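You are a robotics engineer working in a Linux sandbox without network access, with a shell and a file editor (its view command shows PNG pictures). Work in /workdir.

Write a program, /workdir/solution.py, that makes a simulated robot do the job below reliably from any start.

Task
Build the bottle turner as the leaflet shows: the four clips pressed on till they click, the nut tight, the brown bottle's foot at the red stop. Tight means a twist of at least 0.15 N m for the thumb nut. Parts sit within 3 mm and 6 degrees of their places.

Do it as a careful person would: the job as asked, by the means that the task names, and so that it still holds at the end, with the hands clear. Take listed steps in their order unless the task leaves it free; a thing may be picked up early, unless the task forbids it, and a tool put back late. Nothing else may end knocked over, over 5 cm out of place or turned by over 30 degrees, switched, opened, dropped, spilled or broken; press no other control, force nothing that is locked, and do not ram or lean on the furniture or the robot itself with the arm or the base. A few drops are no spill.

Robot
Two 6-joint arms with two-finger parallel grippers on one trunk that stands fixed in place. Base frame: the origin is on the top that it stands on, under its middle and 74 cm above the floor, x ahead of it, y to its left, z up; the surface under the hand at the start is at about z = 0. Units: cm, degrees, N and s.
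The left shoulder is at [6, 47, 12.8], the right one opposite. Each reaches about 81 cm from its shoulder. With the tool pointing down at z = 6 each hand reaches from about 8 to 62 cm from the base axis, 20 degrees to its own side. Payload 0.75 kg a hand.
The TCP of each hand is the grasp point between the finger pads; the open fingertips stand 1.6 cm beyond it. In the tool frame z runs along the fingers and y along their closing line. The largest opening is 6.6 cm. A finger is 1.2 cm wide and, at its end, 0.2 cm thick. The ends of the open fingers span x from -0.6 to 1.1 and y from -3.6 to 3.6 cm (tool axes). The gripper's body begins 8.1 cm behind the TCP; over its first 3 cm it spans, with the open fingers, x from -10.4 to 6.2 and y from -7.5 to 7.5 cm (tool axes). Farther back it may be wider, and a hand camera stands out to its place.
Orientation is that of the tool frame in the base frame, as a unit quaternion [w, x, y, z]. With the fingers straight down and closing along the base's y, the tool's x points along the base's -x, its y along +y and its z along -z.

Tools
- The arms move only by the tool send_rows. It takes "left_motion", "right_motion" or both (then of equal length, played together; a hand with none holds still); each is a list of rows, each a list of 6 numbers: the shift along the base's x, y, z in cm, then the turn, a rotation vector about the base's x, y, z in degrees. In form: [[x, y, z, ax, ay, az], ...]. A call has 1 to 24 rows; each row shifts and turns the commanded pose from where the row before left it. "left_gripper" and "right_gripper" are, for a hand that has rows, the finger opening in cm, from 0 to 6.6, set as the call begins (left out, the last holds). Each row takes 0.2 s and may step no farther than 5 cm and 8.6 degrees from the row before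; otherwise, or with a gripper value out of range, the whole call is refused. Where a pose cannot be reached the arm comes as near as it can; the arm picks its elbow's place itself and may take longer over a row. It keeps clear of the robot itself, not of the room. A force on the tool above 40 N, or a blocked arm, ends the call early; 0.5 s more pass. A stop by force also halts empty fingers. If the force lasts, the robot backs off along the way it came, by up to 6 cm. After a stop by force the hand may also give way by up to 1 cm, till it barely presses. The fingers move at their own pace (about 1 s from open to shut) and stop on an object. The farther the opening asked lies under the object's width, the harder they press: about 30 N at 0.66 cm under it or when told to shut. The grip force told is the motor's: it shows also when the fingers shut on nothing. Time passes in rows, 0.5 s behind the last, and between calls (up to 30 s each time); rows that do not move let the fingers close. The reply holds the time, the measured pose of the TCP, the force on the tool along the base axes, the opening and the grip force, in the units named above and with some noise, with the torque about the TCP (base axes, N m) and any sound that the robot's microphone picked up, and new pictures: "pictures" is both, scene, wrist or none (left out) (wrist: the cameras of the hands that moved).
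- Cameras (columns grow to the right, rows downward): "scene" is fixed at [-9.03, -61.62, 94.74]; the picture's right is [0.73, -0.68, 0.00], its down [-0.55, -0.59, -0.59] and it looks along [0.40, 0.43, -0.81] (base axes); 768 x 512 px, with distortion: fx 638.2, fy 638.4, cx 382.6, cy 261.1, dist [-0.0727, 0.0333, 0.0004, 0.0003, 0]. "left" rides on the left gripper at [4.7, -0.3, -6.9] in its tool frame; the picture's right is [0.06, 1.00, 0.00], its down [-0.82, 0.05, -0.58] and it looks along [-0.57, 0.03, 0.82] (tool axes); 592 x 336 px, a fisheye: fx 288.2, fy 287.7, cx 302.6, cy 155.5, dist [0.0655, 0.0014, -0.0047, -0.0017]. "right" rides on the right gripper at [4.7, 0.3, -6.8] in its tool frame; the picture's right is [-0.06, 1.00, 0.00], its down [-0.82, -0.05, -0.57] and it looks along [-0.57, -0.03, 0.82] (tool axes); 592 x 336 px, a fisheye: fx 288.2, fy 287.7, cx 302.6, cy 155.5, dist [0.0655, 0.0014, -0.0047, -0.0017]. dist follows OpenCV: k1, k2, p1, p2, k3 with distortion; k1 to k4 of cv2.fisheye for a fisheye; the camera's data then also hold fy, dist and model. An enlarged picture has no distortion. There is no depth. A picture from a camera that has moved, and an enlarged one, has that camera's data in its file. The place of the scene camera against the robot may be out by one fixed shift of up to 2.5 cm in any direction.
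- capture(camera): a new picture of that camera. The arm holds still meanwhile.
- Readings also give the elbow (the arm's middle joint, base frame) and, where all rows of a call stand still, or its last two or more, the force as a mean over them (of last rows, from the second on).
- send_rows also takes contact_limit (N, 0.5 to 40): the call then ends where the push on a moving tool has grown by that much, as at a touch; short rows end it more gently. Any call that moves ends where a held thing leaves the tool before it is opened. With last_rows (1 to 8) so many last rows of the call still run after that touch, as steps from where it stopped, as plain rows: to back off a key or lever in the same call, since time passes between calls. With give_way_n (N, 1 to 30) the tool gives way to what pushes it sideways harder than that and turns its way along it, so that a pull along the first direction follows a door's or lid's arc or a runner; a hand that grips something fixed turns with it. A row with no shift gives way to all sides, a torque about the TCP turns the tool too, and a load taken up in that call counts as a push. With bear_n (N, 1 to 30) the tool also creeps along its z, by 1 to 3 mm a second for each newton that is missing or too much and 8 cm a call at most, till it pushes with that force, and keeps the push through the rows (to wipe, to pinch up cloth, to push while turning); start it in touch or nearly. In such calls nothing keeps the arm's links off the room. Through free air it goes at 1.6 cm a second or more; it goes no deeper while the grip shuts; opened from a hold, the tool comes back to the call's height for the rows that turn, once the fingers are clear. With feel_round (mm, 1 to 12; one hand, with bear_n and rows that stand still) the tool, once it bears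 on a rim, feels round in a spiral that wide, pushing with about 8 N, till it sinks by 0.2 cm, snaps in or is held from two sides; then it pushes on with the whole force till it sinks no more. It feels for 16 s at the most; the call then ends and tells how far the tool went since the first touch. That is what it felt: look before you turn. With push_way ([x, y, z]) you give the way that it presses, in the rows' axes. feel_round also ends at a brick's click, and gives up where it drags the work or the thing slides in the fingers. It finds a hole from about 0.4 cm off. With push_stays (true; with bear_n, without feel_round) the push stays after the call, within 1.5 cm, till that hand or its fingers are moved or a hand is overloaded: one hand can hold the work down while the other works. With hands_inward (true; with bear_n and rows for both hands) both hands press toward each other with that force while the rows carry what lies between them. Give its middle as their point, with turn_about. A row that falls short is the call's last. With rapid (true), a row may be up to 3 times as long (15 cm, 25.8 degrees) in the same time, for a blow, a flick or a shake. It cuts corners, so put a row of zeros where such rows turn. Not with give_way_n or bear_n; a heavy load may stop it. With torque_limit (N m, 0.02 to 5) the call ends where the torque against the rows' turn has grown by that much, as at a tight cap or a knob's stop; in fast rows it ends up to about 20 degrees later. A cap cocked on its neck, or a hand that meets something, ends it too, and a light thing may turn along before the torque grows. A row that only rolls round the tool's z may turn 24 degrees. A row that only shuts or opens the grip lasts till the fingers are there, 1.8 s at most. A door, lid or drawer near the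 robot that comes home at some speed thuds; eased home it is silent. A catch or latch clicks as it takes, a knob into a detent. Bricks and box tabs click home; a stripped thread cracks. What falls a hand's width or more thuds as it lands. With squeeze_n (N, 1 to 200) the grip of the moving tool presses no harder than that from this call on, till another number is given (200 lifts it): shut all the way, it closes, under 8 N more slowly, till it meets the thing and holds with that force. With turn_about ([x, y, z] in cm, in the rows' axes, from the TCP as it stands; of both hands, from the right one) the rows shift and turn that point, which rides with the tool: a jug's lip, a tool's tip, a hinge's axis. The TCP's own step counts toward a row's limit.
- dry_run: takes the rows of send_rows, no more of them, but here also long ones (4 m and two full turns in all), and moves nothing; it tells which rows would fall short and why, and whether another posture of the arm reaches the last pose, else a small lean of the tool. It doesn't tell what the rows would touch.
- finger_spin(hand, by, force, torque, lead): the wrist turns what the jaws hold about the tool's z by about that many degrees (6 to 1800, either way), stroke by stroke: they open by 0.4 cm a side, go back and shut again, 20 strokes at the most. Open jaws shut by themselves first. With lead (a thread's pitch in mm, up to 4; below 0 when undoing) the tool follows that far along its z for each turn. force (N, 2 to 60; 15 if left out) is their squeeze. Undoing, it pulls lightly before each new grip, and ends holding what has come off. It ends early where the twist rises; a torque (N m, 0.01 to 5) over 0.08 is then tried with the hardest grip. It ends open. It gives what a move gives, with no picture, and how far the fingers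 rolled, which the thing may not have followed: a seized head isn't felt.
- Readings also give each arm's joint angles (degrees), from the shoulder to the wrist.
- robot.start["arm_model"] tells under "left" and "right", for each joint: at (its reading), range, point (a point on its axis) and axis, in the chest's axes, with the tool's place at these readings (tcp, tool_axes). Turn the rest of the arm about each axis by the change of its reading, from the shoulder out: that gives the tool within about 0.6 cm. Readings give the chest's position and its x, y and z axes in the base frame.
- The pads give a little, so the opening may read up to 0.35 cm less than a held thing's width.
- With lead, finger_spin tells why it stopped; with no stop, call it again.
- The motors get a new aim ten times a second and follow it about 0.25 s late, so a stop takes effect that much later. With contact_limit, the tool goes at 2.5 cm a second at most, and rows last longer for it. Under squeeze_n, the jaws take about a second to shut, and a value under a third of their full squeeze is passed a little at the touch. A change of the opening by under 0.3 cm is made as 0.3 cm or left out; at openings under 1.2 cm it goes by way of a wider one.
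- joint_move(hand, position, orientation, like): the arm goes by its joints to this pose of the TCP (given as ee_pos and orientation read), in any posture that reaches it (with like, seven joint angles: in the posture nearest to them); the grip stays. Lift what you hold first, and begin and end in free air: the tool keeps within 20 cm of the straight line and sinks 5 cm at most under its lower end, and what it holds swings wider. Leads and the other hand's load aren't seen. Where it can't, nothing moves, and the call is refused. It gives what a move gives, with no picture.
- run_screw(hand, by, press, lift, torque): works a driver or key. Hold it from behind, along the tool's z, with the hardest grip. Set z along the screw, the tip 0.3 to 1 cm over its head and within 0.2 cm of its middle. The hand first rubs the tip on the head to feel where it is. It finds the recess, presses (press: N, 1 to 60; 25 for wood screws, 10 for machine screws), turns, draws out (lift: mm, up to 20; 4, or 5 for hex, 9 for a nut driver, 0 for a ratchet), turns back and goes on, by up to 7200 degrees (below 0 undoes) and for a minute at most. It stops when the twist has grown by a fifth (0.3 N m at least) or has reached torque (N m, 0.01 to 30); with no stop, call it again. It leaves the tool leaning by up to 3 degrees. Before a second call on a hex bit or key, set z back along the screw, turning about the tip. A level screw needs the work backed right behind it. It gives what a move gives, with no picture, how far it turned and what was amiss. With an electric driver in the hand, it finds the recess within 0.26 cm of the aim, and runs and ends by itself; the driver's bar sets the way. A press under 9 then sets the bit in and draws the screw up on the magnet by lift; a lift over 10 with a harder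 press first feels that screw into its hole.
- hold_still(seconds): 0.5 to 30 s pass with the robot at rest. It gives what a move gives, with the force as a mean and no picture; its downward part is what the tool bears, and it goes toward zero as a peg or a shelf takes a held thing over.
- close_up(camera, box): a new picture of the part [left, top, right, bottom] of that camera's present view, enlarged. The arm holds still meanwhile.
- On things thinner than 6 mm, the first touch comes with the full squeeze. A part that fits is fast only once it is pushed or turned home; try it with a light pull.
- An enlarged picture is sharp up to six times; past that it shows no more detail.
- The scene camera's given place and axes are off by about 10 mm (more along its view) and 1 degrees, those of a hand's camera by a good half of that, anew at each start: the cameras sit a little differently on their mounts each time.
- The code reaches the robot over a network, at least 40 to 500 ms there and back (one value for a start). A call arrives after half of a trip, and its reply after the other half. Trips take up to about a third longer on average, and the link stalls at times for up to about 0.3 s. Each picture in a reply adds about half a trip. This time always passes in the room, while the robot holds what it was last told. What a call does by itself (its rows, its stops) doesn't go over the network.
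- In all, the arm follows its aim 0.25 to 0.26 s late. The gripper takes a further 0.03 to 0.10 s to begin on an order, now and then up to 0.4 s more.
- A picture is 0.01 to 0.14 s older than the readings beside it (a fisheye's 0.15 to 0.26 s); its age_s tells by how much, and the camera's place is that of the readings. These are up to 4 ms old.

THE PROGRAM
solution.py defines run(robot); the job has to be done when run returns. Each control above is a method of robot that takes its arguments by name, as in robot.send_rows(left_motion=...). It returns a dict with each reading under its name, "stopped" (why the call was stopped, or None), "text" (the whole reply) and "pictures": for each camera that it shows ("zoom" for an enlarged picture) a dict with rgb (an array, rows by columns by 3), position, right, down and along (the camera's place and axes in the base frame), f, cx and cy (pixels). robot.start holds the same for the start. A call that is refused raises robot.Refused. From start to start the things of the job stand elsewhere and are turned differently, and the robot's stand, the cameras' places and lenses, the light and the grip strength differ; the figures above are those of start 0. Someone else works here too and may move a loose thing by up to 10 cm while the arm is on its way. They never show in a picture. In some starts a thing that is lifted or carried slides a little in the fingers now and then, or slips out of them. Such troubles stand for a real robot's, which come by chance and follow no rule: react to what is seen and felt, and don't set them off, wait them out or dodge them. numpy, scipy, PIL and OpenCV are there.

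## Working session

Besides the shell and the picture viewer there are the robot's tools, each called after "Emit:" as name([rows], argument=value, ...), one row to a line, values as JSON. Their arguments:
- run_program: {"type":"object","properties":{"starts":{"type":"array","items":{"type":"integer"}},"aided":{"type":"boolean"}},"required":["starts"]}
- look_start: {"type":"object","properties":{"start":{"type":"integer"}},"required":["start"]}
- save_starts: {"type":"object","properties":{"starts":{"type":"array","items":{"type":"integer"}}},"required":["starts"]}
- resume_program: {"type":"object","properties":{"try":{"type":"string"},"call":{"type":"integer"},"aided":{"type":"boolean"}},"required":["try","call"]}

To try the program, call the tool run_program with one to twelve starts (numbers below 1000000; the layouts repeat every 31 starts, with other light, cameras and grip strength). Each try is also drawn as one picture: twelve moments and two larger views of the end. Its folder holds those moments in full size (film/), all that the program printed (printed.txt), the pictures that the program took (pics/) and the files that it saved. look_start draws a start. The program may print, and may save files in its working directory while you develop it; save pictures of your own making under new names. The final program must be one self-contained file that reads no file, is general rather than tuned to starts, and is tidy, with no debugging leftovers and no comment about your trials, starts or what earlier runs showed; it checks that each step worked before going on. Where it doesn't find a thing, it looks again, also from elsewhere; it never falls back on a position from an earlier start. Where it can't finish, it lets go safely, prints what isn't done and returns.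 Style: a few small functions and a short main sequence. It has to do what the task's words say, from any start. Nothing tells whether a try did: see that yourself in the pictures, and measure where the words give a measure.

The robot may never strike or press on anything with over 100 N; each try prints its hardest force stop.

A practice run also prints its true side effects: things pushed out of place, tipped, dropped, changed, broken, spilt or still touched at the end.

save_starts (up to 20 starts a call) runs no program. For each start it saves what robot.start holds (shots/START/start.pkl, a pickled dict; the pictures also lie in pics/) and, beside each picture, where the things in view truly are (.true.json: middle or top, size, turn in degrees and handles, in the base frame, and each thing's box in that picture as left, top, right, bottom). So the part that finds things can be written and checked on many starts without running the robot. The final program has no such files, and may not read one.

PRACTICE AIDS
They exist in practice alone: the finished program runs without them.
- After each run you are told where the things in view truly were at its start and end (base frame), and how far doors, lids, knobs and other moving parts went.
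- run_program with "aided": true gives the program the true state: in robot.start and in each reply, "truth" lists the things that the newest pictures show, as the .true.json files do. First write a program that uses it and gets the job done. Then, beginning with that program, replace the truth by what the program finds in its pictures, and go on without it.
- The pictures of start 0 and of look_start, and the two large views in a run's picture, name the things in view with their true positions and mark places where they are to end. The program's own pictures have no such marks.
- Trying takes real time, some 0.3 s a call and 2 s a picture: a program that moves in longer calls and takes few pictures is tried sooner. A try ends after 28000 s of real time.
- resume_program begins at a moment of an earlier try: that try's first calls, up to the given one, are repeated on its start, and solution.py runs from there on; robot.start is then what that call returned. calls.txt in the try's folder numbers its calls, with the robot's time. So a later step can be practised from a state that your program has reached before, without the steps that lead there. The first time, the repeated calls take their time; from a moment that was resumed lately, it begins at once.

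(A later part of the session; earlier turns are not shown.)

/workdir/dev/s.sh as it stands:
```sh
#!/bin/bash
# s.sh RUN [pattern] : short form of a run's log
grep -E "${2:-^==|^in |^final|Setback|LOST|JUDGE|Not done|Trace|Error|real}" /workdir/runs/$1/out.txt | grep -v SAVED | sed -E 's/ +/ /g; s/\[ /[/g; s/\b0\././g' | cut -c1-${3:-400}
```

Emit:
run_program(starts=[2,4,5,9,22,25], aided=true)

```text
start 2: the program ran to its end; ended at 1317 s after 765 calls; force stops 0; side effects: none; picture: runs/032_start2/film.png
truly, at the start (base frame, cm): turner base middle [31.3, 4.1, 2.3], turned -107.0 degrees; bearing block middle [32.6, 47.9, 2.5], turned -78.0 degrees; bearing block middle [17.4, 33.9, 2.5], turned -71.0 degrees; bearing block middle [38.9, 36.6, 2.5], turned -85.0 degrees; bearing block middle [35.1, 29.1, 2.5], turned -96.0 degrees; roller middle [50.4, 37.0, 2.3], turned -90.0 degrees; roller middle [56.8, 37.0, 2.3], turned -90.0 degrees; small brown bottle middle [44.3, -37.5, 3.7], turned -91.0 degrees; stop peg middle [36.4, -27.1, 4.7], turned 84.0 degrees; hopper post middle [35.8, -33.8, 7.2], turned -96.0 degrees; hopper arm middle [13.2, -23.7, 0.6], turned -152.0 degrees; sand hopper middle [35.0, -41.6, 3.7], turned 84.0 degrees; catch pan middle [23.2, -20.9, 1.5], turned -105.0 degrees; bearing clip middle [31.0, 33.7, 0.7], turned -94.0 degrees; bearing clip middle [12.6, 36.2, 0.7], turned -122.0 degrees; bearing clip middle [36.3, 39.8, 0.7], turned -93.0 degrees
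truly, at the end (base frame, cm): turner base middle [31.3, 4.1, 2.3], turned -107.0 degrees; bearing block middle [25.8, 2.2, 3.7], turned -107.0 degrees; bearing block middle [30.9, 0.7, 3.8], turned -107.0 degrees; bearing block middle [35.9, 16.7, 3.7], turned -107.0 degrees; bearing block middle [30.8, 18.3, 3.7], turned -107.0 degrees; roller middle [33.5, 8.7, 5.4], turned -107.0 degrees; roller middle [28.3, 10.2, 5.4], turned -107.0 degrees; small brown bottle middle [29.4, 4.6, 8.7], turned -107.0 degrees; stop peg middle [32.6, 15.2, 5.4], turned 171.0 degrees; hopper post middle [34.1, -4.9, 7.9], turned -107.0 degrees; hopper arm middle [30.3, -4.0, 13.3], turned -104.0 degrees; sand hopper middle [26.7, -3.1, 14.5], turned 142.0 degrees; catch pan middle [26.3, -4.8, 2.7], turned -107.0 degrees; bearing clip middle [35.9, 16.7, 6.0], turned -106.0 degrees; bearing clip middle [31.1, 0.6, 6.1], turned -107.0 degrees; bearing clip middle [25.8, 2.2, 6.0], turned -108.0 degrees

start 4: the program ran to its end; ended at 812 s after 408 calls; force stops 0; side effects: none; picture: runs/032_start4/film.png
truly, at the start (base frame, cm): turner base middle [33.3, 2.6, 2.3], turned -80.0 degrees; bearing block middle [32.4, 47.2, 2.5], turned -61.0 degrees; bearing block middle [35.7, 29.1, 2.5], turned -111.0 degrees; bearing block middle [33.1, 38.2, 2.5], turned -70.0 degrees; bearing block middle [30.2, 30.9, 2.5], turned -106.0 degrees; roller middle [46.6, 36.5, 2.3], turned -64.0 degrees; roller middle [52.3, 39.2, 2.3], turned -64.0 degrees; small brown bottle middle [46.0, -37.2, 3.7], turned -82.0 degrees; stop peg middle [35.9, -19.5, 4.7], turned 79.0 degrees; hopper post middle [34.6, -26.1, 7.2], turned -101.0 degrees; hopper arm middle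 [13.0, -30.1, 0.6], turned 177.0 degrees; sand hopper middle [33.2, -33.7, 3.7], turned 79.0 degrees; catch pan middle [13.8, -14.9, 1.5], turned -119.0 degrees; bearing clip middle [17.8, 45.3, 0.7], turned -61.0 degrees; bearing clip middle [24.8, 38.3, 0.7], turned -77.0 degrees; bearing clip middle [11.2, 26.5, 0.7], turned -108.0 degrees
truly, at the end (base frame, cm): turner base middle [33.3, 2.6, 2.3], turned -80.0 degrees; bearing block middle [29.4, -1.5, 3.7], turned -80.0 degrees; bearing block middle [31.6, 15.9, 3.7], turned -80.0 degrees; bearing block middle [34.5, -0.7, 3.7], turned -80.0 degrees; bearing block middle [26.5, 15.0, 3.7], turned -80.0 degrees; roller middle [33.1, 7.7, 5.4], turned -80.0 degrees; roller middle [28.0, 6.6, 5.4], turned -80.0 degrees; small brown bottle middle [46.0, -37.2, 3.7], turned -82.0 degrees; stop peg middle [29.5, 13.1, 5.4], turned 157.0 degrees; hopper post middle [34.6, -25.8, 7.2], turned -101.0 degrees; hopper arm middle [13.0, -30.1, 0.6], turned 177.0 degrees; sand hopper middle [33.2, -33.5, 3.7], turned 79.0 degrees; catch pan middle [13.8, -14.9, 1.5], turned -119.0 degrees; bearing clip middle [17.8, 45.3, 0.7], turned -61.0 degrees; bearing clip middle [29.4, -1.5, 6.0], turned -80.0 degrees; bearing clip middle [26.5, 15.0, 6.0], turned -81.0 degrees

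start 5: the program ran to its end; ended at 831 s after 411 calls; force stops 0; side effects: none; picture: runs/032_start5/film.png
truly, at the start (base frame, cm): turner base middle [37.9, -6.2, 2.3], turned -96.0 degrees; bearing block middle [29.6, 40.1, 2.5], turned -113.0 degrees; bearing block middle [19.5, 29.2, 2.5], turned -50.0 degrees; bearing block middle [17.5, 16.9, 2.5], turned -124.0 degrees; bearing block middle [23.8, 12.3, 2.5], turned -57.0 degrees; roller middle [48.0, 29.3, 2.3], turned -111.0 degrees; roller middle [54.0, 27.0, 2.3], turned -111.0 degrees; small brown bottle middle [47.6, -44.2, 3.7], turned -112.0 degrees; stop peg middle [33.1, -31.7, 4.7], turned 101.0 degrees; hopper post middle [34.4, -38.2, 7.2], turned -79.0 degrees; hopper arm middle [11.7, -30.9, 0.6], turned 160.0 degrees; sand hopper middle [35.9, -45.9, 3.7], turned 101.0 degrees; catch pan middle [22.4, -31.3, 1.5], turned -57.0 degrees; bearing clip middle [15.5, 38.6, 0.7], turned -98.0 degrees; bearing clip middle [34.3, 17.3, 0.7], turned -53.0 degrees; bearing clip middle [26.5, 21.1, 0.7], turned -127.0 degrees
truly, at the end (base frame, cm): turner base middle [38.0, -6.2, 2.3], turned -96.0 degrees; bearing block middle [39.9, 7.1, 3.7], turned -95.0 degrees; bearing block middle [34.8, 7.6, 3.7], turned -96.0 degrees; bearing block middle [33.0, -9.1, 3.7], turned -96.0 degrees; bearing block middle [38.2, -9.6, 3.7], turned -96.0 degrees; roller middle [33.9, -0.7, 5.4], turned 84.0 degrees; roller middle [39.0, -1.2, 5.4], turned 84.0 degrees; small brown bottle middle [47.6, -44.2, 3.7], turned -112.0 degrees; stop peg middle [37.1, 5.0, 5.4], turned 146.0 degrees; hopper post middle [34.3, -38.3, 7.2], turned -78.0 degrees; hopper arm middle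 [11.7, -30.9, 0.6], turned 160.0 degrees; sand hopper middle [35.9, -45.9, 3.7], turned 101.0 degrees; catch pan middle [22.4, -31.3, 1.5], turned -57.0 degrees; bearing clip middle [15.5, 38.6, 0.7], turned -98.0 degrees; bearing clip middle [34.8, 7.6, 6.0], turned -98.0 degrees; bearing clip middle [33.0, -9.1, 6.0], turned -97.0 degrees

start 9: the program ran to its end; ended at 735 s after 374 calls; force stops 0; side effects: none; picture: runs/032_start9/film.png
truly, at the start (base frame, cm): turner base middle [30.8, 7.3, 2.3], turned -78.0 degrees; bearing block middle [29.6, 46.5, 2.5], turned -75.0 degrees; bearing block middle [35.4, 33.1, 2.5], turned -119.0 degrees; bearing block middle [27.8, 30.5, 2.5], turned -86.0 degrees; bearing block middle [33.8, 27.5, 2.5], turned -95.0 degrees; roller middle [45.5, 37.4, 2.3], turned -66.0 degrees; roller middle [51.3, 40.0, 2.3], turned -66.0 degrees; small brown bottle middle [50.9, -33.6, 3.7], turned -75.0 degrees; stop peg middle [36.8, -19.0, 4.7], turned 88.0 degrees; hopper post middle [36.6, -25.7, 7.2], turned -92.0 degrees; hopper arm middle [28.2, -38.3, 0.6], turned -154.0 degrees; sand hopper middle [36.3, -33.5, 3.7], turned 88.0 degrees; catch pan middle [18.9, -24.2, 1.5], turned -92.0 degrees; bearing clip middle [17.6, 32.1, 0.7], turned -91.0 degrees; bearing clip middle [14.4, 37.6, 0.7], turned -72.0 degrees; bearing clip middle [28.4, 37.7, 0.7], turned -110.0 degrees
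truly, at the end (base frame, cm): turner base middle [30.9, 7.3, 2.3], turned -78.0 degrees; bearing block middle [23.5, 19.5, 3.7], turned -78.0 degrees; bearing block middle [28.6, 20.5, 3.7], turned -78.0 degrees; bearing block middle [32.2, 4.1, 3.7], turned -78.0 degrees; bearing block middle [27.1, 3.0, 3.7], turned -78.0 degrees; roller middle [30.5, 12.2, 5.4], turned -78.0 degrees; roller middle [25.4, 11.0, 5.4], turned -78.0 degrees; small brown bottle middle [50.9, -33.6, 3.7], turned -75.0 degrees; stop peg middle [26.6, 17.7, 5.4], turned -173.0 degrees; hopper post middle [36.5, -25.9, 7.2], turned -91.0 degrees; hopper arm middle [28.2, -38.3, 0.6], turned -154.0 degrees; sand hopper middle [36.3, -33.7, 3.7], turned 89.0 degrees; catch pan middle [18.9, -24.2, 1.5], turned -92.0 degrees; bearing clip middle [27.1, 3.0, 6.0], turned -76.0 degrees; bearing clip middle [14.4, 37.6, 0.7], turned -72.0 degrees; bearing clip middle [28.6, 20.5, 6.0], turned -77.0 degrees

start 22: the program ran to its end; ended at 1113 s after 615 calls; force stops 0; side effects: none; picture: runs/032_start22/film.png
truly, at the start (base frame, cm): turner base middle [34.6, 11.5, 2.3], turned -88.0 degrees; bearing block middle [18.8, 47.1, 2.5], turned -99.0 degrees; bearing block middle [28.4, 46.9, 2.5], turned -107.0 degrees; bearing block middle [23.6, 30.6, 2.5], turned -81.0 degrees; bearing block middle [27.8, 34.1, 2.5], turned -117.0 degrees; roller middle [40.1, 41.9, 2.3], turned -99.0 degrees; roller middle [46.4, 40.9, 2.3], turned -99.0 degrees; small brown bottle middle [48.7, -26.5, 3.7], turned -112.0 degrees; stop peg middle [34.5, -17.9, 4.7], turned 85.0 degrees; hopper post middle [33.9, -24.6, 7.2], turned -95.0 degrees; hopper arm middle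 [25.0, -26.7, 0.6], turned 171.0 degrees; sand hopper middle [33.2, -32.4, 3.7], turned 85.0 degrees; catch pan middle [21.4, -7.6, 1.5], turned -89.0 degrees; bearing clip middle [23.1, 53.8, 0.7], turned -99.0 degrees; bearing clip middle [30.1, 50.8, 0.7], turned -104.0 degrees; bearing clip middle [21.3, 42.2, 0.7], turned -89.0 degrees
truly, at the end (base frame, cm): turner base middle [34.6, 11.5, 2.3], turned -88.0 degrees; bearing block middle [29.6, 24.7, 3.7], turned -88.0 degrees; bearing block middle [35.3, 8.1, 3.7], turned -88.0 degrees; bearing block middle [30.1, 7.9, 3.7], turned -88.0 degrees; bearing block middle [34.8, 24.9, 3.7], turned -88.0 degrees; roller middle [35.0, 16.4, 5.4], turned 92.0 degrees; roller middle [29.8, 16.2, 5.4], turned 92.0 degrees; small brown bottle middle [48.9, -26.6, 3.7], turned -111.0 degrees; stop peg middle [32.2, 22.5, 5.4], turned 140.0 degrees; hopper post middle [40.3, 3.9, 7.9], turned -90.0 degrees; hopper arm middle [25.0, -26.7, 0.6], turned 171.0 degrees; sand hopper middle [33.1, -32.2, 3.7], turned 85.0 degrees; catch pan middle [32.9, 1.5, 2.7], turned -88.0 degrees; bearing clip middle [30.1, 7.9, 6.0], turned 92.0 degrees; bearing clip middle [34.8, 24.9, 6.0], turned 90.0 degrees; bearing clip middle [35.3, 8.1, 6.0], turned 90.0 degrees

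start 25: the program ran to its end; ended at 815 s after 429 calls; force stops 0; side effects: none; picture: runs/032_start25/film.png
truly, at the start (base frame, cm): turner base middle [36.2, 6.9, 2.3], turned -65.0 degrees; bearing block middle [30.7, 46.4, 2.5], turned -60.0 degrees; bearing block middle [19.3, 41.2, 2.5], turned -116.0 degrees; bearing block middle [28.4, 36.9, 2.5], turned -125.0 degrees; bearing block middle [29.4, 29.1, 2.5], turned -86.0 degrees; roller middle [39.7, 37.8, 2.3], turned -75.0 degrees; roller middle [45.9, 39.5, 2.3], turned -75.0 degrees; small brown bottle middle [54.1, -31.9, 3.7], turned -83.0 degrees; stop peg middle [34.1, -19.4, 4.7], turned 95.0 degrees; hopper post middle [34.7, -26.1, 7.2], turned -85.0 degrees; hopper arm middle [27.0, -37.9, 0.6], turned -176.0 degrees; sand hopper middle [35.4, -33.8, 3.7], turned 95.0 degrees; catch pan middle [14.8, -15.1, 1.5], turned -121.0 degrees; bearing clip middle [18.0, 46.4, 0.7], turned -57.0 degrees; bearing clip middle [31.3, 32.6, 0.7], turned -85.0 degrees; bearing clip middle [20.2, 35.5, 0.7], turned -117.0 degrees
truly, at the end (base frame, cm): turner base middle [36.2, 6.9, 2.3], turned -65.0 degrees; bearing block middle [33.4, 1.8, 3.7], turned -65.0 degrees; bearing block middle [26.4, 17.1, 3.7], turned -66.0 degrees; bearing block middle [31.2, 19.3, 3.7], turned 115.0 degrees; bearing block middle [38.1, 4.0, 3.7], turned -65.0 degrees; roller middle [34.7, 11.5, 5.4], turned -65.0 degrees; roller middle [29.8, 9.6, 5.4], turned -65.0 degrees; small brown bottle middle [54.1, -31.9, 3.7], turned -83.0 degrees; stop peg middle [29.8, 16.1, 5.4], turned -173.0 degrees; hopper post middle [34.7, -26.0, 7.2], turned -85.0 degrees; hopper arm middle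 [27.0, -37.9, 0.6], turned -176.0 degrees; sand hopper middle [35.4, -33.8, 3.7], turned 95.0 degrees; catch pan middle [14.8, -15.1, 1.5], turned -121.0 degrees; bearing clip middle [18.0, 46.4, 0.7], turned -57.0 degrees; bearing clip middle [31.2, 19.3, 6.0], turned -67.0 degrees; bearing clip middle [33.4, 1.8, 6.0], turned 116.0 degrees
```

```bash
cd /workdir; for r in runs/032_*; do echo "#### $r"; dev/s.sh $(basename $r) "Setback|LOST|JUDGE|Not done|Trace|Error|real|File|set down"; done
```

```text
#### runs/032_start2
== set down clip [24. 27. .]
JUDGE(mm) 15 bloc 0,-1,0 y0 t0; bloc -0,0,1 y0 t4; bloc 0,1,0 y0 t0; bloc -0,-0,0 y0 t0; roll -0,2,0 y0 t15; roll 0,-1,0 y0 t11; bott 1,0,0 y0 t4; peg 0,-0,0 t0; post -0,-2,0 y0 t1; arm 2,-2,-1 y3 t1 !!; hopp 4,-3,-1 t1 !!; pan -0,-2,0 y0 t0; clip 0,1,-0 y1 t0; clip 0,2,0 y0 t4; clip 0,-1,-0 y-1 t0
real 970 s
#### runs/032_start22
Setback: the place of the bottle can't be seen.
Setback: the place of the bottle can't be seen.
Setback: the place of the bottle can't be seen.
Setback: the place of the bottle can't be seen.
Setback: the place of the bottle can't be seen.
Setback: the place of the bottle can't be seen.
Setback: the place of the bottle can't be seen.
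Setback: the place of the bottle can't be seen.
Not done: the place of the bottle can't be seen. Still to fit: bottle, hopper, hopper arm, thumb nut
== set down bottle [48.9 -26.84 3.7 ]
JUDGE(mm) 15 bloc 0,1,0 y0 t0; bloc 0,-0,0 y0 t0; bloc 0,-0,0 y0 t0; bloc 0,1,0 y0 t0; roll 1,-0,0 y0 t11; roll 1,-0,0 y0 t11; bott 386,150,-50 y-23 t1 !!; peg -1,-0,0 t0; post -0,-1,0 y-2 t0; arm 300,-126,-128 y-11 t0 !!; hopp 358,-10,-109 t0 !!; pan -1,-0,0 y0 t0; clip 0,-0,-0 y0 t0; clip 0,1,-0 y-2 t0; clip 0,-0,-0 y-2 t0
real 876 s
#### runs/032_start25
Setback: no clip is found within reach.
Setback: no clip is found within reach.
Setback: no clip is found within reach.
Setback: no clip is found within reach.
Setback: no clip is found within reach.
Setback: no clip is found within reach.
Setback: no clip is found within reach.
Setback: no clip is found within reach.
Not done: no clip is found within reach. Still to fit: bottle, hopper, hopper post, hopper arm, thumb nut, catch pan, clip
JUDGE(mm) 15 bloc 0,-1,-0 y0 t0; bloc 0,0,-0 y-1 t0; bloc 0,1,-0 y0 t0; bloc 0,-1,-0 y0 t0; roll 2,-0,-0 y0 t11; roll -2,-1,-0 y0 t11; bott 428,18,-50 y-18 t0 !!; peg -0,1,-0 t0; post 214,-208,-7 y-20 t0 !!; arm 289,-289,-128 y-21 t0 !!; hopp 287,-159,-109 t0 !!; pan 9,-267,-12 y34 t0 !!; clip -301,-4,-54 y8 t0 !!; clip 0,1,-1 y-2 t0; clip 0,-1,-1 y1 t0
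real 709 s
#### runs/032_start4
Setback: no clip is found within reach.
Setback: no clip is found within reach.
Setback: no clip is found within reach.
Setback: no clip is found within reach.
Setback: no clip is found within reach.
Setback: no clip is found within reach.
Setback: no clip is found within reach.
Setback: no clip is found within reach.
Not done: no clip is found within reach. Still to fit: bottle, hopper, hopper post, hopper arm, thumb nut, catch pan, clip
JUDGE(mm) 15 bloc -0,0,0 y0 t0; bloc 0,0,0 y0 t0; bloc 1,0,0 y0 t0; bloc 0,1,0 y0 t0; roll -1,1,0 y0 t11; roll 1,1,0 y0 t11; bott 415,76,-50 y-2 t0 !!; peg -0,1,0 t0; post 204,-92,-7 y-21 t0 !!; arm 209,-273,-128 y-13 t0 !!; hopp 277,-44,-109 t0 !!; pan 38,-202,-12 y-39 t0 !!; clip -313,-32,-54 y19 t0 !!; clip -0,0,-0 y0 t0; clip 0,1,-0 y-1 t0
real 709 s
#### runs/032_start5
Setback: the hand was held up on its way.
Setback: the hand was held up on its way.
Setback: the hand was held up on its way.
Setback: the hand was held up on its way.
Setback: the hand was held up on its way.
Setback: the hand was held up on its way.
Setback: the hand was held up on its way.
Setback: the hand was held up on its way.
Not done: the hand was held up on its way. Still to fit: bottle, hopper, hopper post, hopper arm, thumb nut, catch pan, clip
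JUDGE(mm) 15 bloc -0,-1,0 y1 t0; bloc 0,-0,0 y0 t0; bloc 0,-1,0 y0 t0; bloc -0,-0,0 y0 t0; roll -0,-1,0 y0 t11; roll -1,-1,0 y0 t11; bott 368,155,-50 y-16 t0 !!; peg -0,-1,0 t0; post 245,-58,-7 y18 t0 !!; arm 195,-252,-128 y-14 t0 !!; hopp 319,41,-109 t0 !!; pan 166,-109,-12 y39 t0 !!; clip -288,-225,-54 y-2 t0 !!; clip 0,-0,-0 y-2 t0; clip 0,-1,-0 y-1 t0
real 737 s
#### runs/032_start9
Setback: no clip is found within reach.
Setback: no clip is found within reach.
Setback: no clip is found within reach.
Setback: no clip is found within reach.
Setback: no clip is found within reach.
Setback: no clip is found within reach.
Setback: no clip is found within reach.
Setback: no clip is found within reach.
Not done: no clip is found within reach. Still to fit: bottle, hopper, hopper post, hopper arm, thumb nut, catch pan, clip
JUDGE(mm) 15 bloc -1,-1,0 y0 t0; bloc 0,-1,0 y0 t0; bloc 0,0,0 y0 t0; bloc 0,-0,0 y0 t0; roll 1,0,0 y0 t11; roll 2,-0,0 y0 t11; bott 442,131,-50 y3 t0 !!; peg -1,-0,0 t0; post 258,-69,-7 y-13 t0 !!; arm 362,-138,-128 y14 t0 !!; hopp 334,-12,-109 t0 !!; pan 183,-163,-12 y-14 t0 !!; clip 0,-0,-0 y2 t0; clip -197,-52,-54 y6 t0 !!; clip 0,-1,-0 y1 t0
real 657 s
```

```bash
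cd /workdir && wc -l src/*.py && ls runs | tail -20
```

```text
  167 src/a_geometry.py
  200 src/b_vision.py
   89 src/c_parts.py
  129 src/d_arm.py
   33 src/e_find.py
  120 src/f_hand.py
  130 src/g_bench.py
  142 src/h_survey.py
  311 src/i_work.py
   61 src/j_main.py
 1382 total
019_start25
020_start11
021_start11
022_start11
023_start11
024_start11
025_start4
026_start4
027_start12
027_start3
028_start3
029_start3
030_start3
031_start12
032_start2
032_start22
032_start25
032_start4
032_start5
032_start9
```

```bash
cd /workdir && cat src/a_geometry.py src/b_vision.py
```

```text
from collections import namedtuple
from functools import lru_cache
from itertools import islice, product

import cv2
import numpy as np
from scipy.optimize import least_squares
from scipy.spatial.transform import Rotation

# ---------------------------------------------------------------- geometry (cm, degrees)


def unit(v):
    v = np.asarray(v, float)
    return v / np.maximum(np.linalg.norm(v, axis=-1, keepdims=True), 1e-12)


def frame(shift=(0, 0, 0), turn=(0, 0, 0)):
    pose = np.eye(4)
    pose[:3, :3] = cv2.Rodrigues(np.radians(np.asarray(turn, float)))[0]
    pose[:3, 3] = shift
    return pose


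def about_y(angle):
    return frame(turn=(0, angle, 0))


def about_z(angle):
    return frame(turn=(0, 0, angle))


ALONG_X = about_y(90)


def from_axes(axes, origin):
    u, _, v = np.linalg.svd(np.transpose(axes))
    pose = frame(origin)
    pose[:3, :3] = u @ v
    return pose


def inv(pose):
    back = np.eye(4)
    back[:3, :3] = pose[:3, :3].T
    back[:3, 3] = -pose[:3, :3].T @ pose[:3, 3]
    return back


def apply(pose, points):
    return np.asarray(points, float) @ pose[:3, :3].T + pose[:3, 3]


def gap(a, b):
    """The shift and turn, in the outer axes, that take pose a to pose b."""
    turn = Rotation.from_matrix(b[:3, :3] @ a[:3, :3].T).as_rotvec(degrees=True)
    return np.r_[b[:3, 3] - a[:3, 3], turn]


def moved(pose, shift=(0, 0, 0), turn=(0, 0, 0)):
    """The pose shifted, and turned about its own origin, in the outer axes."""
    new = frame(turn=turn) @ pose
    new[:3, 3] = pose[:3, 3] + shift
    return new


def heading_of(pose):
    return np.degrees(np.arctan2(pose[1, 0] - pose[0, 1], pose[0, 0] + pose[1, 1]))


def carry(pose, pivot):
    """The matrix that takes a small shift and turn of the frame pivot into the axes of pose."""
    link = inv(pose) @ pivot
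    matrix = np.kron(np.eye(2), link[:3, :3])
    matrix[:3, 3:] = np.radians(np.cross(link[:3, 3], link[:3, :3].T).T)
    return matrix


def spread(pose, pivot, shift, turn):
    """Covariance, in the axes of pose, of errors that are given in the frame pivot."""
    root = carry(pose, pivot) * np.r_[np.broadcast_to(shift, 3), np.broadcast_to(turn, 3)]
    return root @ root.T


def rect(width, depth, z, x=0, y=0, radius=0):
    angles = np.linspace(0, np.pi / 2, 5 if radius else 1)
    return np.array([[x + a * (width / 2 - radius) + radius * np.cos(t),
                      y + b * (depth / 2 - radius) + radius * np.sin(t), z]
                     for k, (a, b) in enumerate([(1, 1), (-1, 1), (-1, -1), (1, -1)])
                     for t in angles + k * np.pi / 2])


def box(colour, low, high):
    (x, y, _), (width, depth, _) = np.add(low, high) / 2, np.subtract(high, low)
    return loft(colour, [rect(width, depth, z, x, y) for z in (low[2], high[2])])


def circle(diameter, z, x=0, y=0):
    t = np.arange(32) * np.pi / 16
    return np.c_[x + diameter / 2 * np.cos(t), y + diameter / 2 * np.sin(t), np.full(32, z)]


def loft(colour, rings, pose=np.eye(4)):
    """A stack of convex rings as (colour, edges, solids); an edge is two ends and two face normals."""
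    ring = apply(pose, rings)
    ahead = np.roll(ring, -1, 1)
    side = unit(np.cross(ahead[1:] - ring[:-1], ring[1:] - ahead[:-1]))
    axis = np.tile(unit(np.cross(ring[0], ahead[0]).sum(0)), (1, ring.shape[1], 1))
    faces = np.concatenate([-axis, side, axis])
    around = np.stack([ring, ahead, faces[:-1], faces[1:]], 2)
    along = np.stack([ring[:-1], ring[1:], side, np.roll(side, 1, 1)], 2)
    solids = []
    for k, normals in enumerate(side):
        normals = np.r_[normals, axis[0, :1], -axis[0, :1]]
        solids.append((normals, (normals @ np.r_[ring[k], ring[k + 1]].T).max(1)))
    return colour, np.r_[around.reshape(-1, 4, 3), along.reshape(-1, 4, 3)], solids


def turned(colour, profile, pose=np.eye(4)):
    return loft(colour, [circle(diameter, z) for diameter, z in profile], pose)


def rim(colour, ring, hole=True):
    """The border of an upward face, with the colour outside it (a hole) or inside it."""
    ahead = np.roll(ring, -1, 0)
    up = np.tile([0.0, 0.0, 1.0], (len(ring), 1))
    away = unit(np.cross(up, ahead - ring)) * (1 if hole else -1)
    return colour, np.stack([ring, ahead, up, away], 1), []


def band(colour, diameter, x, way):
    """The border of a painted band round the x axis; way points off the paint."""
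    ring = apply(ALONG_X, circle(diameter, x))
    return colour, np.stack([ring, np.roll(ring, -1, 0), unit(ring * [0, 1, 1]), np.tile([way, 0, 0], (32, 1))], 1), []


class Shape:
    """Convex solids, and points along their edges."""

    def __init__(self, step, *pieces):
        self.solids = [solid for piece in pieces for solid in piece[2]]
        edges = np.concatenate([piece[1] for piece in pieces])
        owner = np.concatenate([np.full(len(piece[1]), k) for k, piece in enumerate(pieces)])
        length = np.linalg.norm(edges[:, 1] - edges[:, 0], axis=1)
        count = np.maximum(np.round(length / step), 1).astype(int)
        part = np.concatenate([(np.arange(n) + 0.5) / n for n in count])
        start, end, one, two = np.repeat(edges, count, 0).transpose(1, 0, 2)
        owner = np.repeat(owner, count)
        points = start + part[:, None] * (end - start)
        is_rim = np.array([not piece[2] for piece in pieces])[owner]
        keep = is_rim | (self.distance(points + 0.01 * one) > 1e-4) & (self.distance(points + 0.01 * two) > 1e-4)
        self.points, self.way, self.one, self.two = points[keep], unit(end - start)[keep], one[keep], two[keep]
        self.is_rim = is_rim[keep]
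        self.length = np.repeat(length / count, count)[keep]
        self.colour = np.array([piece[0] for piece in pieces])[owner[keep]]
        self.low, self.high = points.min(0), points.max(0)

    def distance(self, points):
        return np.min([(points @ normals.T - limits).max(1) for normals, limits in self.solids], 0)

    def hides(self, eye, points, grow):
        hidden = np.zeros(len(points), bool)
        for normals, limits in self.solids:
            rate = (points - eye) @ normals.T
            at = (limits + grow - normals @ eye) / np.where(rate == 0, 1e-12, rate)
            hidden |= np.where(rate < 0, at, 0).max(1, initial=0) < np.where(rate >= 0, at, 1).min(1, initial=1)
        return hidden


# ---------------------------------------------------------------- fitting shapes to pictures


def ramp(x, low, high):
    return np.clip((x - low) / (high - low), 0, 1)


TABLE = (4, 64), (-62, 62)  # the stretch of x and y that is searched

# How much a pixel looks like each material, from a = log red/green, b = log blue/green, v = log green.
COLOURS = {
    "green": lambda a, b, v: ramp(a, -0.03, -0.22) * ramp(b, 0.15, 0) * ramp(v, 5.45, 5.3),
    "orange": lambda a, b, v: ramp(a, 0.15, 0.45) * ramp(b, -0.25, -0.45),
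    "red": lambda a, b, v: ramp(a, 0.5, 0.85) * ramp(b, -0.65, -0.45),
    "brown": lambda a, b, v: ramp(a + 0.25 * b, 0.15, 0.35),
    "glass": lambda a, b, v: 0.8 * ramp(a, 0.05, 0.45) + 0.7 * ramp(v, 5.2, 4.3),
    "blue": lambda a, b, v: ramp(b, 0.1, 0.3),
    "lit blue": lambda a, b, v: 2 * v + ramp(b, 0.1, 0.3),
    "yellow": lambda a, b, v: ramp(b + 0.8 * a, -0.35, -0.7),
    "wood": lambda a, b, v: ramp(b, -0.1, -0.3) * ramp(a, -0.25, -0.15) * ramp(v, 3.8, 4.4),
    "lit wood": lambda a, b, v: 2.5 * v + 1.5 * ramp(b, -0.05, -0.25),
    "black": lambda a, b, v: ramp(v, 5.1, 4.3) * ramp(np.hypot(a - 0.05, b + 0.05), 0.6, 0.2),
    "white": lambda a, b, v: 4 * cv2.dilate(v, np.ones((3, 3))),
    "paper": lambda a, b, v: 4 * v + 2 * b,
}


def sample(image, pixels):
    flat = pixels.reshape(len(pixels), -1, 2).astype(np.float32)
    values = cv2.remap(image, flat, None, cv2.INTER_LINEAR, borderMode=cv2.BORDER_REPLICATE)
    return values.reshape(pixels.shape[:-1] + image.shape[2:])


class Picture:
    """An enlarged (pinhole) picture, its camera's pose and its colour cast."""

    def __init__(self, data, pose, cast):
        self.image = cv2.GaussianBlur(np.asarray(data["rgb"], np.float32), (0, 0), 0.7)
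        self.focal, self.centre, self.pose = data["f"], np.array([data["cx"], data["cy"]]), pose
        red, green, blue = cv2.split(np.log(self.image + 6))
        self.tints = red - green - np.float32(cast[0]), blue - green - np.float32(cast[1]), green
        self.maps, self.data, self.cast = {}, data, cast

    def likeness(self, colour, blur=0):
        if (colour, blur) not in self.maps:
            self.maps[colour, blur] = (cv2.GaussianBlur(self.likeness(colour), (0, 0), blur) if blur
                                       else COLOURS[colour](*self.tints).astype(np.float32))
        return self.maps[colour, blur]

    def project(self, points):
        local = apply(inv(self.pose), points)
        return local[..., :2] / np.maximum(local[..., 2:], 1e-3) * self.focal + self.centre

    def shows(self, points, covers=()):
        """Which points lie in the picture and behind none of the (shape, pose) covers."""
        pixels = self.project(points)
        seen = (pixels > 4).all(1) & (pixels < np.array(self.image.shape[1::-1]) - 5).all(1)
        for shape, pose in covers:
            eye = apply(inv(pose), self.pose[:3, 3])
            seen[seen] = ~shape.hides(eye, apply(inv(pose), points[seen]), 0.08)
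        return seen


class Outline:
    """A shape's visible edges: pixels, outward normals, and how the pixels follow the pose."""

    def __init__(self, picture, shape, pose, covers):
        eye = apply(inv(pose), picture.pose[:3, 3])
        sight = unit(eye - shape.points)
        one, two = (shape.one * sight).sum(1), (shape.two * sight).sum(1)
        crease = (np.minimum(one, two) > 0.1) & ((shape.one * shape.two).sum(1) < 0.9)
        i = np.flatnonzero(np.where(shape.is_rim, one > 0.1, (one * two < 0) | crease) & (shape.colour != ""))
        i = i[~shape.hides(eye, shape.points[i], -0.01)]
        shown = picture.shows(apply(pose, shape.points[i]), covers)
        self.whole, i = shown.sum() / max(len(i), 1), i[shown]
        outward = shape.two[i] + shape.one[i] * ~shape.is_rim[i, None]
        backed = shape.hides(eye, 30 * (shape.points[i] + 0.03 * outward - eye) + eye, -0.01)
        self.colour = np.where(~shape.is_rim[i] & (crease[i] | backed), "any", shape.colour[i])
        self.index, self.points, self.border = i, shape.points[i], self.colour != "any"
        self.pixels = picture.project(apply(pose, self.points))
        self.motion = np.stack([picture.project(apply(pose @ frame(d[:3], d[3:]), self.points)) - self.pixels
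                                for d in np.eye(6) * 1e-3], -1) * 1e3
        along = (self.motion[..., :3] * shape.way[i, None]).sum(-1)
        self.normal = unit(along[:, ::-1] * [1, -1])
        self.normal *= np.sign(np.einsum("ni,nij,nj->n", self.normal, self.motion[..., :3], outward))[:, None]
        self.slope = np.einsum("ni,nij->nj", self.normal, self.motion)
        self.length = np.minimum(np.linalg.norm(along, axis=1) * shape.length[i], 12)

    def contrast(self, picture, pixels, width, blur=0):
        """The fall of the material's likeness across the outline, at pixels (points by trials by 2)."""
        fall = np.zeros(pixels.shape[:2])
        for colour in set(self.colour[self.border]):
            k, image = self.colour == colour, picture.likeness(colour, blur)
            step = width * self.normal[k, None]
            fall[k] = sample(image, pixels[k] - step) - sample(image, pixels[k] + step)
        return np.clip(fall, -1, 1)

    def offsets(self, picture, reach):
        """How far the picture's edges lie from the outline, and how clear they are (over 0.5: of the right colour)."""
        steps = np.arange(-reach - 2, reach + 3)
        line = self.pixels[:, None] + steps[:, None] * self.normal[:, None]
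        beside = 1.3 * self.normal[:, None, ::-1] * [1, -1]
        rgb = sum(sample(picture.image, line + k * beside) for k in (-1, 0, 1)) / 3
        steep = np.linalg.norm(rgb[:, 2:] - rgb[:, :-2], axis=2)
        peak = (steep[:, 1:-1] >= steep[:, 2:]) & (steep[:, 1:-1] >= steep[:, :-2])
        clear = peak * ramp(steep[:, 1:-1], 3, 9) * (0.5 + 0.5 * ramp(self.contrast(picture, line[:, 2:-2], 2.5), 0.08, 0.35))
        best = (clear * (1 + steep[:, 1:-1] / 300) * np.exp(-(steps[2:-2] / reach) ** 2)).argmax(1)
        rows = np.arange(len(best))
        before, at, after = (steep[rows, best + k] for k in range(3))
        fine = 0.5 * (before - after) / np.minimum(before - 2 * at + after, -1e-6)
        return steps[best + 2] + fine.clip(-1, 1), clear[rows, best]


def likely_steps(picture, outline, cov):
    """A few pose changes within cov that put the outline on its material's borders."""
    random = np.random.default_rng(0)
    root = np.linalg.cholesky(cov)
    motion, length = outline.motion @ root, outline.length * outline.border
    loose = np.sqrt((np.square(outline.slope @ root)).sum(1).mean())
    widest = max(2, np.linalg.norm(outline.pixels.std(0)) / 4)
    trials, jitter = np.zeros((1, 6)), 1.3
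    while jitter * loose > 1.5 or len(trials) == 1:
        trials = np.r_[trials, trials[random.integers(len(trials), size=700)] + jitter * random.normal(size=(700, 6))]
        width = 2 ** round(np.log2(np.clip(jitter * loose / 3, 2, min(widest, 16))))
        pixels = outline.pixels[:, None] + (motion @ trials.T).transpose(0, 2, 1)
        score = length @ outline.contrast(picture, pixels, width, width / 2) / length.sum()
        trials = trials[np.argsort(0.004 * (trials ** 2).sum(1) - score)[:20]]
        jitter *= 0.55
    return trials[[0, 4, 19]] @ root.T


class Fit:
    """A shape's pose in a picture; share is how much of its border was found, score counts all its edges."""

    def __init__(self, picture, shape, guess, cov, covers, step, reaches):
        self.pose, self.cov = guess @ frame(step[:3], step[3:]), cov
        self.share = self.score = self.seen = self.whole = 0.0
        prior = np.linalg.inv(cov)
        for reach in reaches:
            outline = Outline(picture, shape, self.pose, covers)
            if outline.border.sum() < 8:
                return
            offset, clear = outline.offsets(picture, reach)
            drift = gap(np.eye(4), inv(guess) @ self.pose)
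            weight = clear ** 2 * outline.length / max(outline.length @ outline.border, 100) * 80
            step = np.zeros(6)
            for scale in np.maximum(reach * np.array([0.7, 0.35, 0.2, 0.1]), 0.6):
                pull = outline.slope.T * weight / (1 + ((offset - outline.slope @ step) / scale) ** 2)
                self.cov = np.linalg.inv(prior + pull @ outline.slope)
                step = self.cov @ (pull @ offset - prior @ drift)
            self.pose = self.pose @ frame(step[:3], step[3:])
        miss = abs(offset - outline.slope @ step)
        self.seen, self.whole = outline.length @ outline.border, outline.whole
        self.share = (ramp(clear, 0.5, 1) * (miss < 1.5)) @ outline.length / self.seen
        edges = (np.sqrt(clear) / (1 + miss ** 2)) @ outline.length / outline.length.sum()
        self.score = 0.35 * self.share + 0.65 * edges - 0.0015 * drift @ prior @ drift

    def doubt(self, place):
        """How uncertain this place on the shape is left, sideways."""
        sideways = carry(place, np.eye(4))[:2]
        return np.sqrt(np.linalg.eigvalsh(sideways @ self.cov @ sideways.T)[-1])


def fit(picture, shape, guess, cov, covers=()):
    """The best fit of the shape near the guessed pose."""
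    outline = Outline(picture, shape, guess, covers)
    starts = [(np.zeros(6), (3, 3, 2))]
    if outline.border.sum() >= 8:
        starts += zip(likely_steps(picture, outline, cov), [(4, 3, 3, 2), (8, 5, 3, 2), (6, 4, 3, 2)])
    return max((Fit(picture, shape, guess, cov, covers, *start) for start in starts), key=lambda found: found.score)


def places(picture, colour, size, heights, covers, count):
    """Likely (x, y, heading) of a patch of this colour and size on level planes, the best first."""
    cell = 0.25 if max(size) < 6 or colour == "white" else 0.5
    xs, ys = np.arange(*TABLE[0], cell), np.arange(*TABLE[1], cell)
    image, plan = picture.likeness(colour), 0
    if colour == "white":
        image = ramp(image - picture.likeness(colour, 4), 0.03, 0.3)
    for height in heights:
        plane = np.stack(np.meshgrid(xs, ys, [height], indexing="ij"), -1)[:, :, 0]
        seen = picture.shows(plane[::4, ::4].reshape(-1, 3), covers).reshape(-1, len(ys[::4]))
        plan += sample(image, picture.project(plane)).clip(0, 1) * cv2.resize(np.float32(seen), plane.shape[1::-1]) / len(heights)
    reach = int((np.hypot(*size) / 2 + 1.5) / cell)
    offsets = np.stack(np.meshgrid(*[np.arange(-reach, reach + 1) * cell] * 2, [0], indexing="ij"), -1)[:, :, 0]
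    headings = range(0, 180, 10) if max(size) > 4 else [0]
    scores = []
    for heading in headings:
        out = (abs(apply(about_z(-heading), offsets)[..., :2]) - np.array(size) / 2).max(-1)
        inside = (out <= 0) & ((out > -0.4) | (colour != "white"))
        around = (out > 0.5) & (out < 1.5) | (out < -1) & (colour == "white")
        scores.append(cv2.filter2D(plan, -1, inside / inside.sum() - 0.7 * around / around.sum()))
    score, found = np.max(scores, 0), []
    while len(found) < count and score.max() > 0.15:
        i, j = np.unravel_index(score.argmax(), score.shape)
        found.append((xs[i], ys[j], headings[np.argmax([s[i, j] for s in scores])]))
        score[np.linalg.norm(plane[..., :2] - found[-1][:2], axis=2) < max(2.2, max(size) / 5)] = 0
    return found
```

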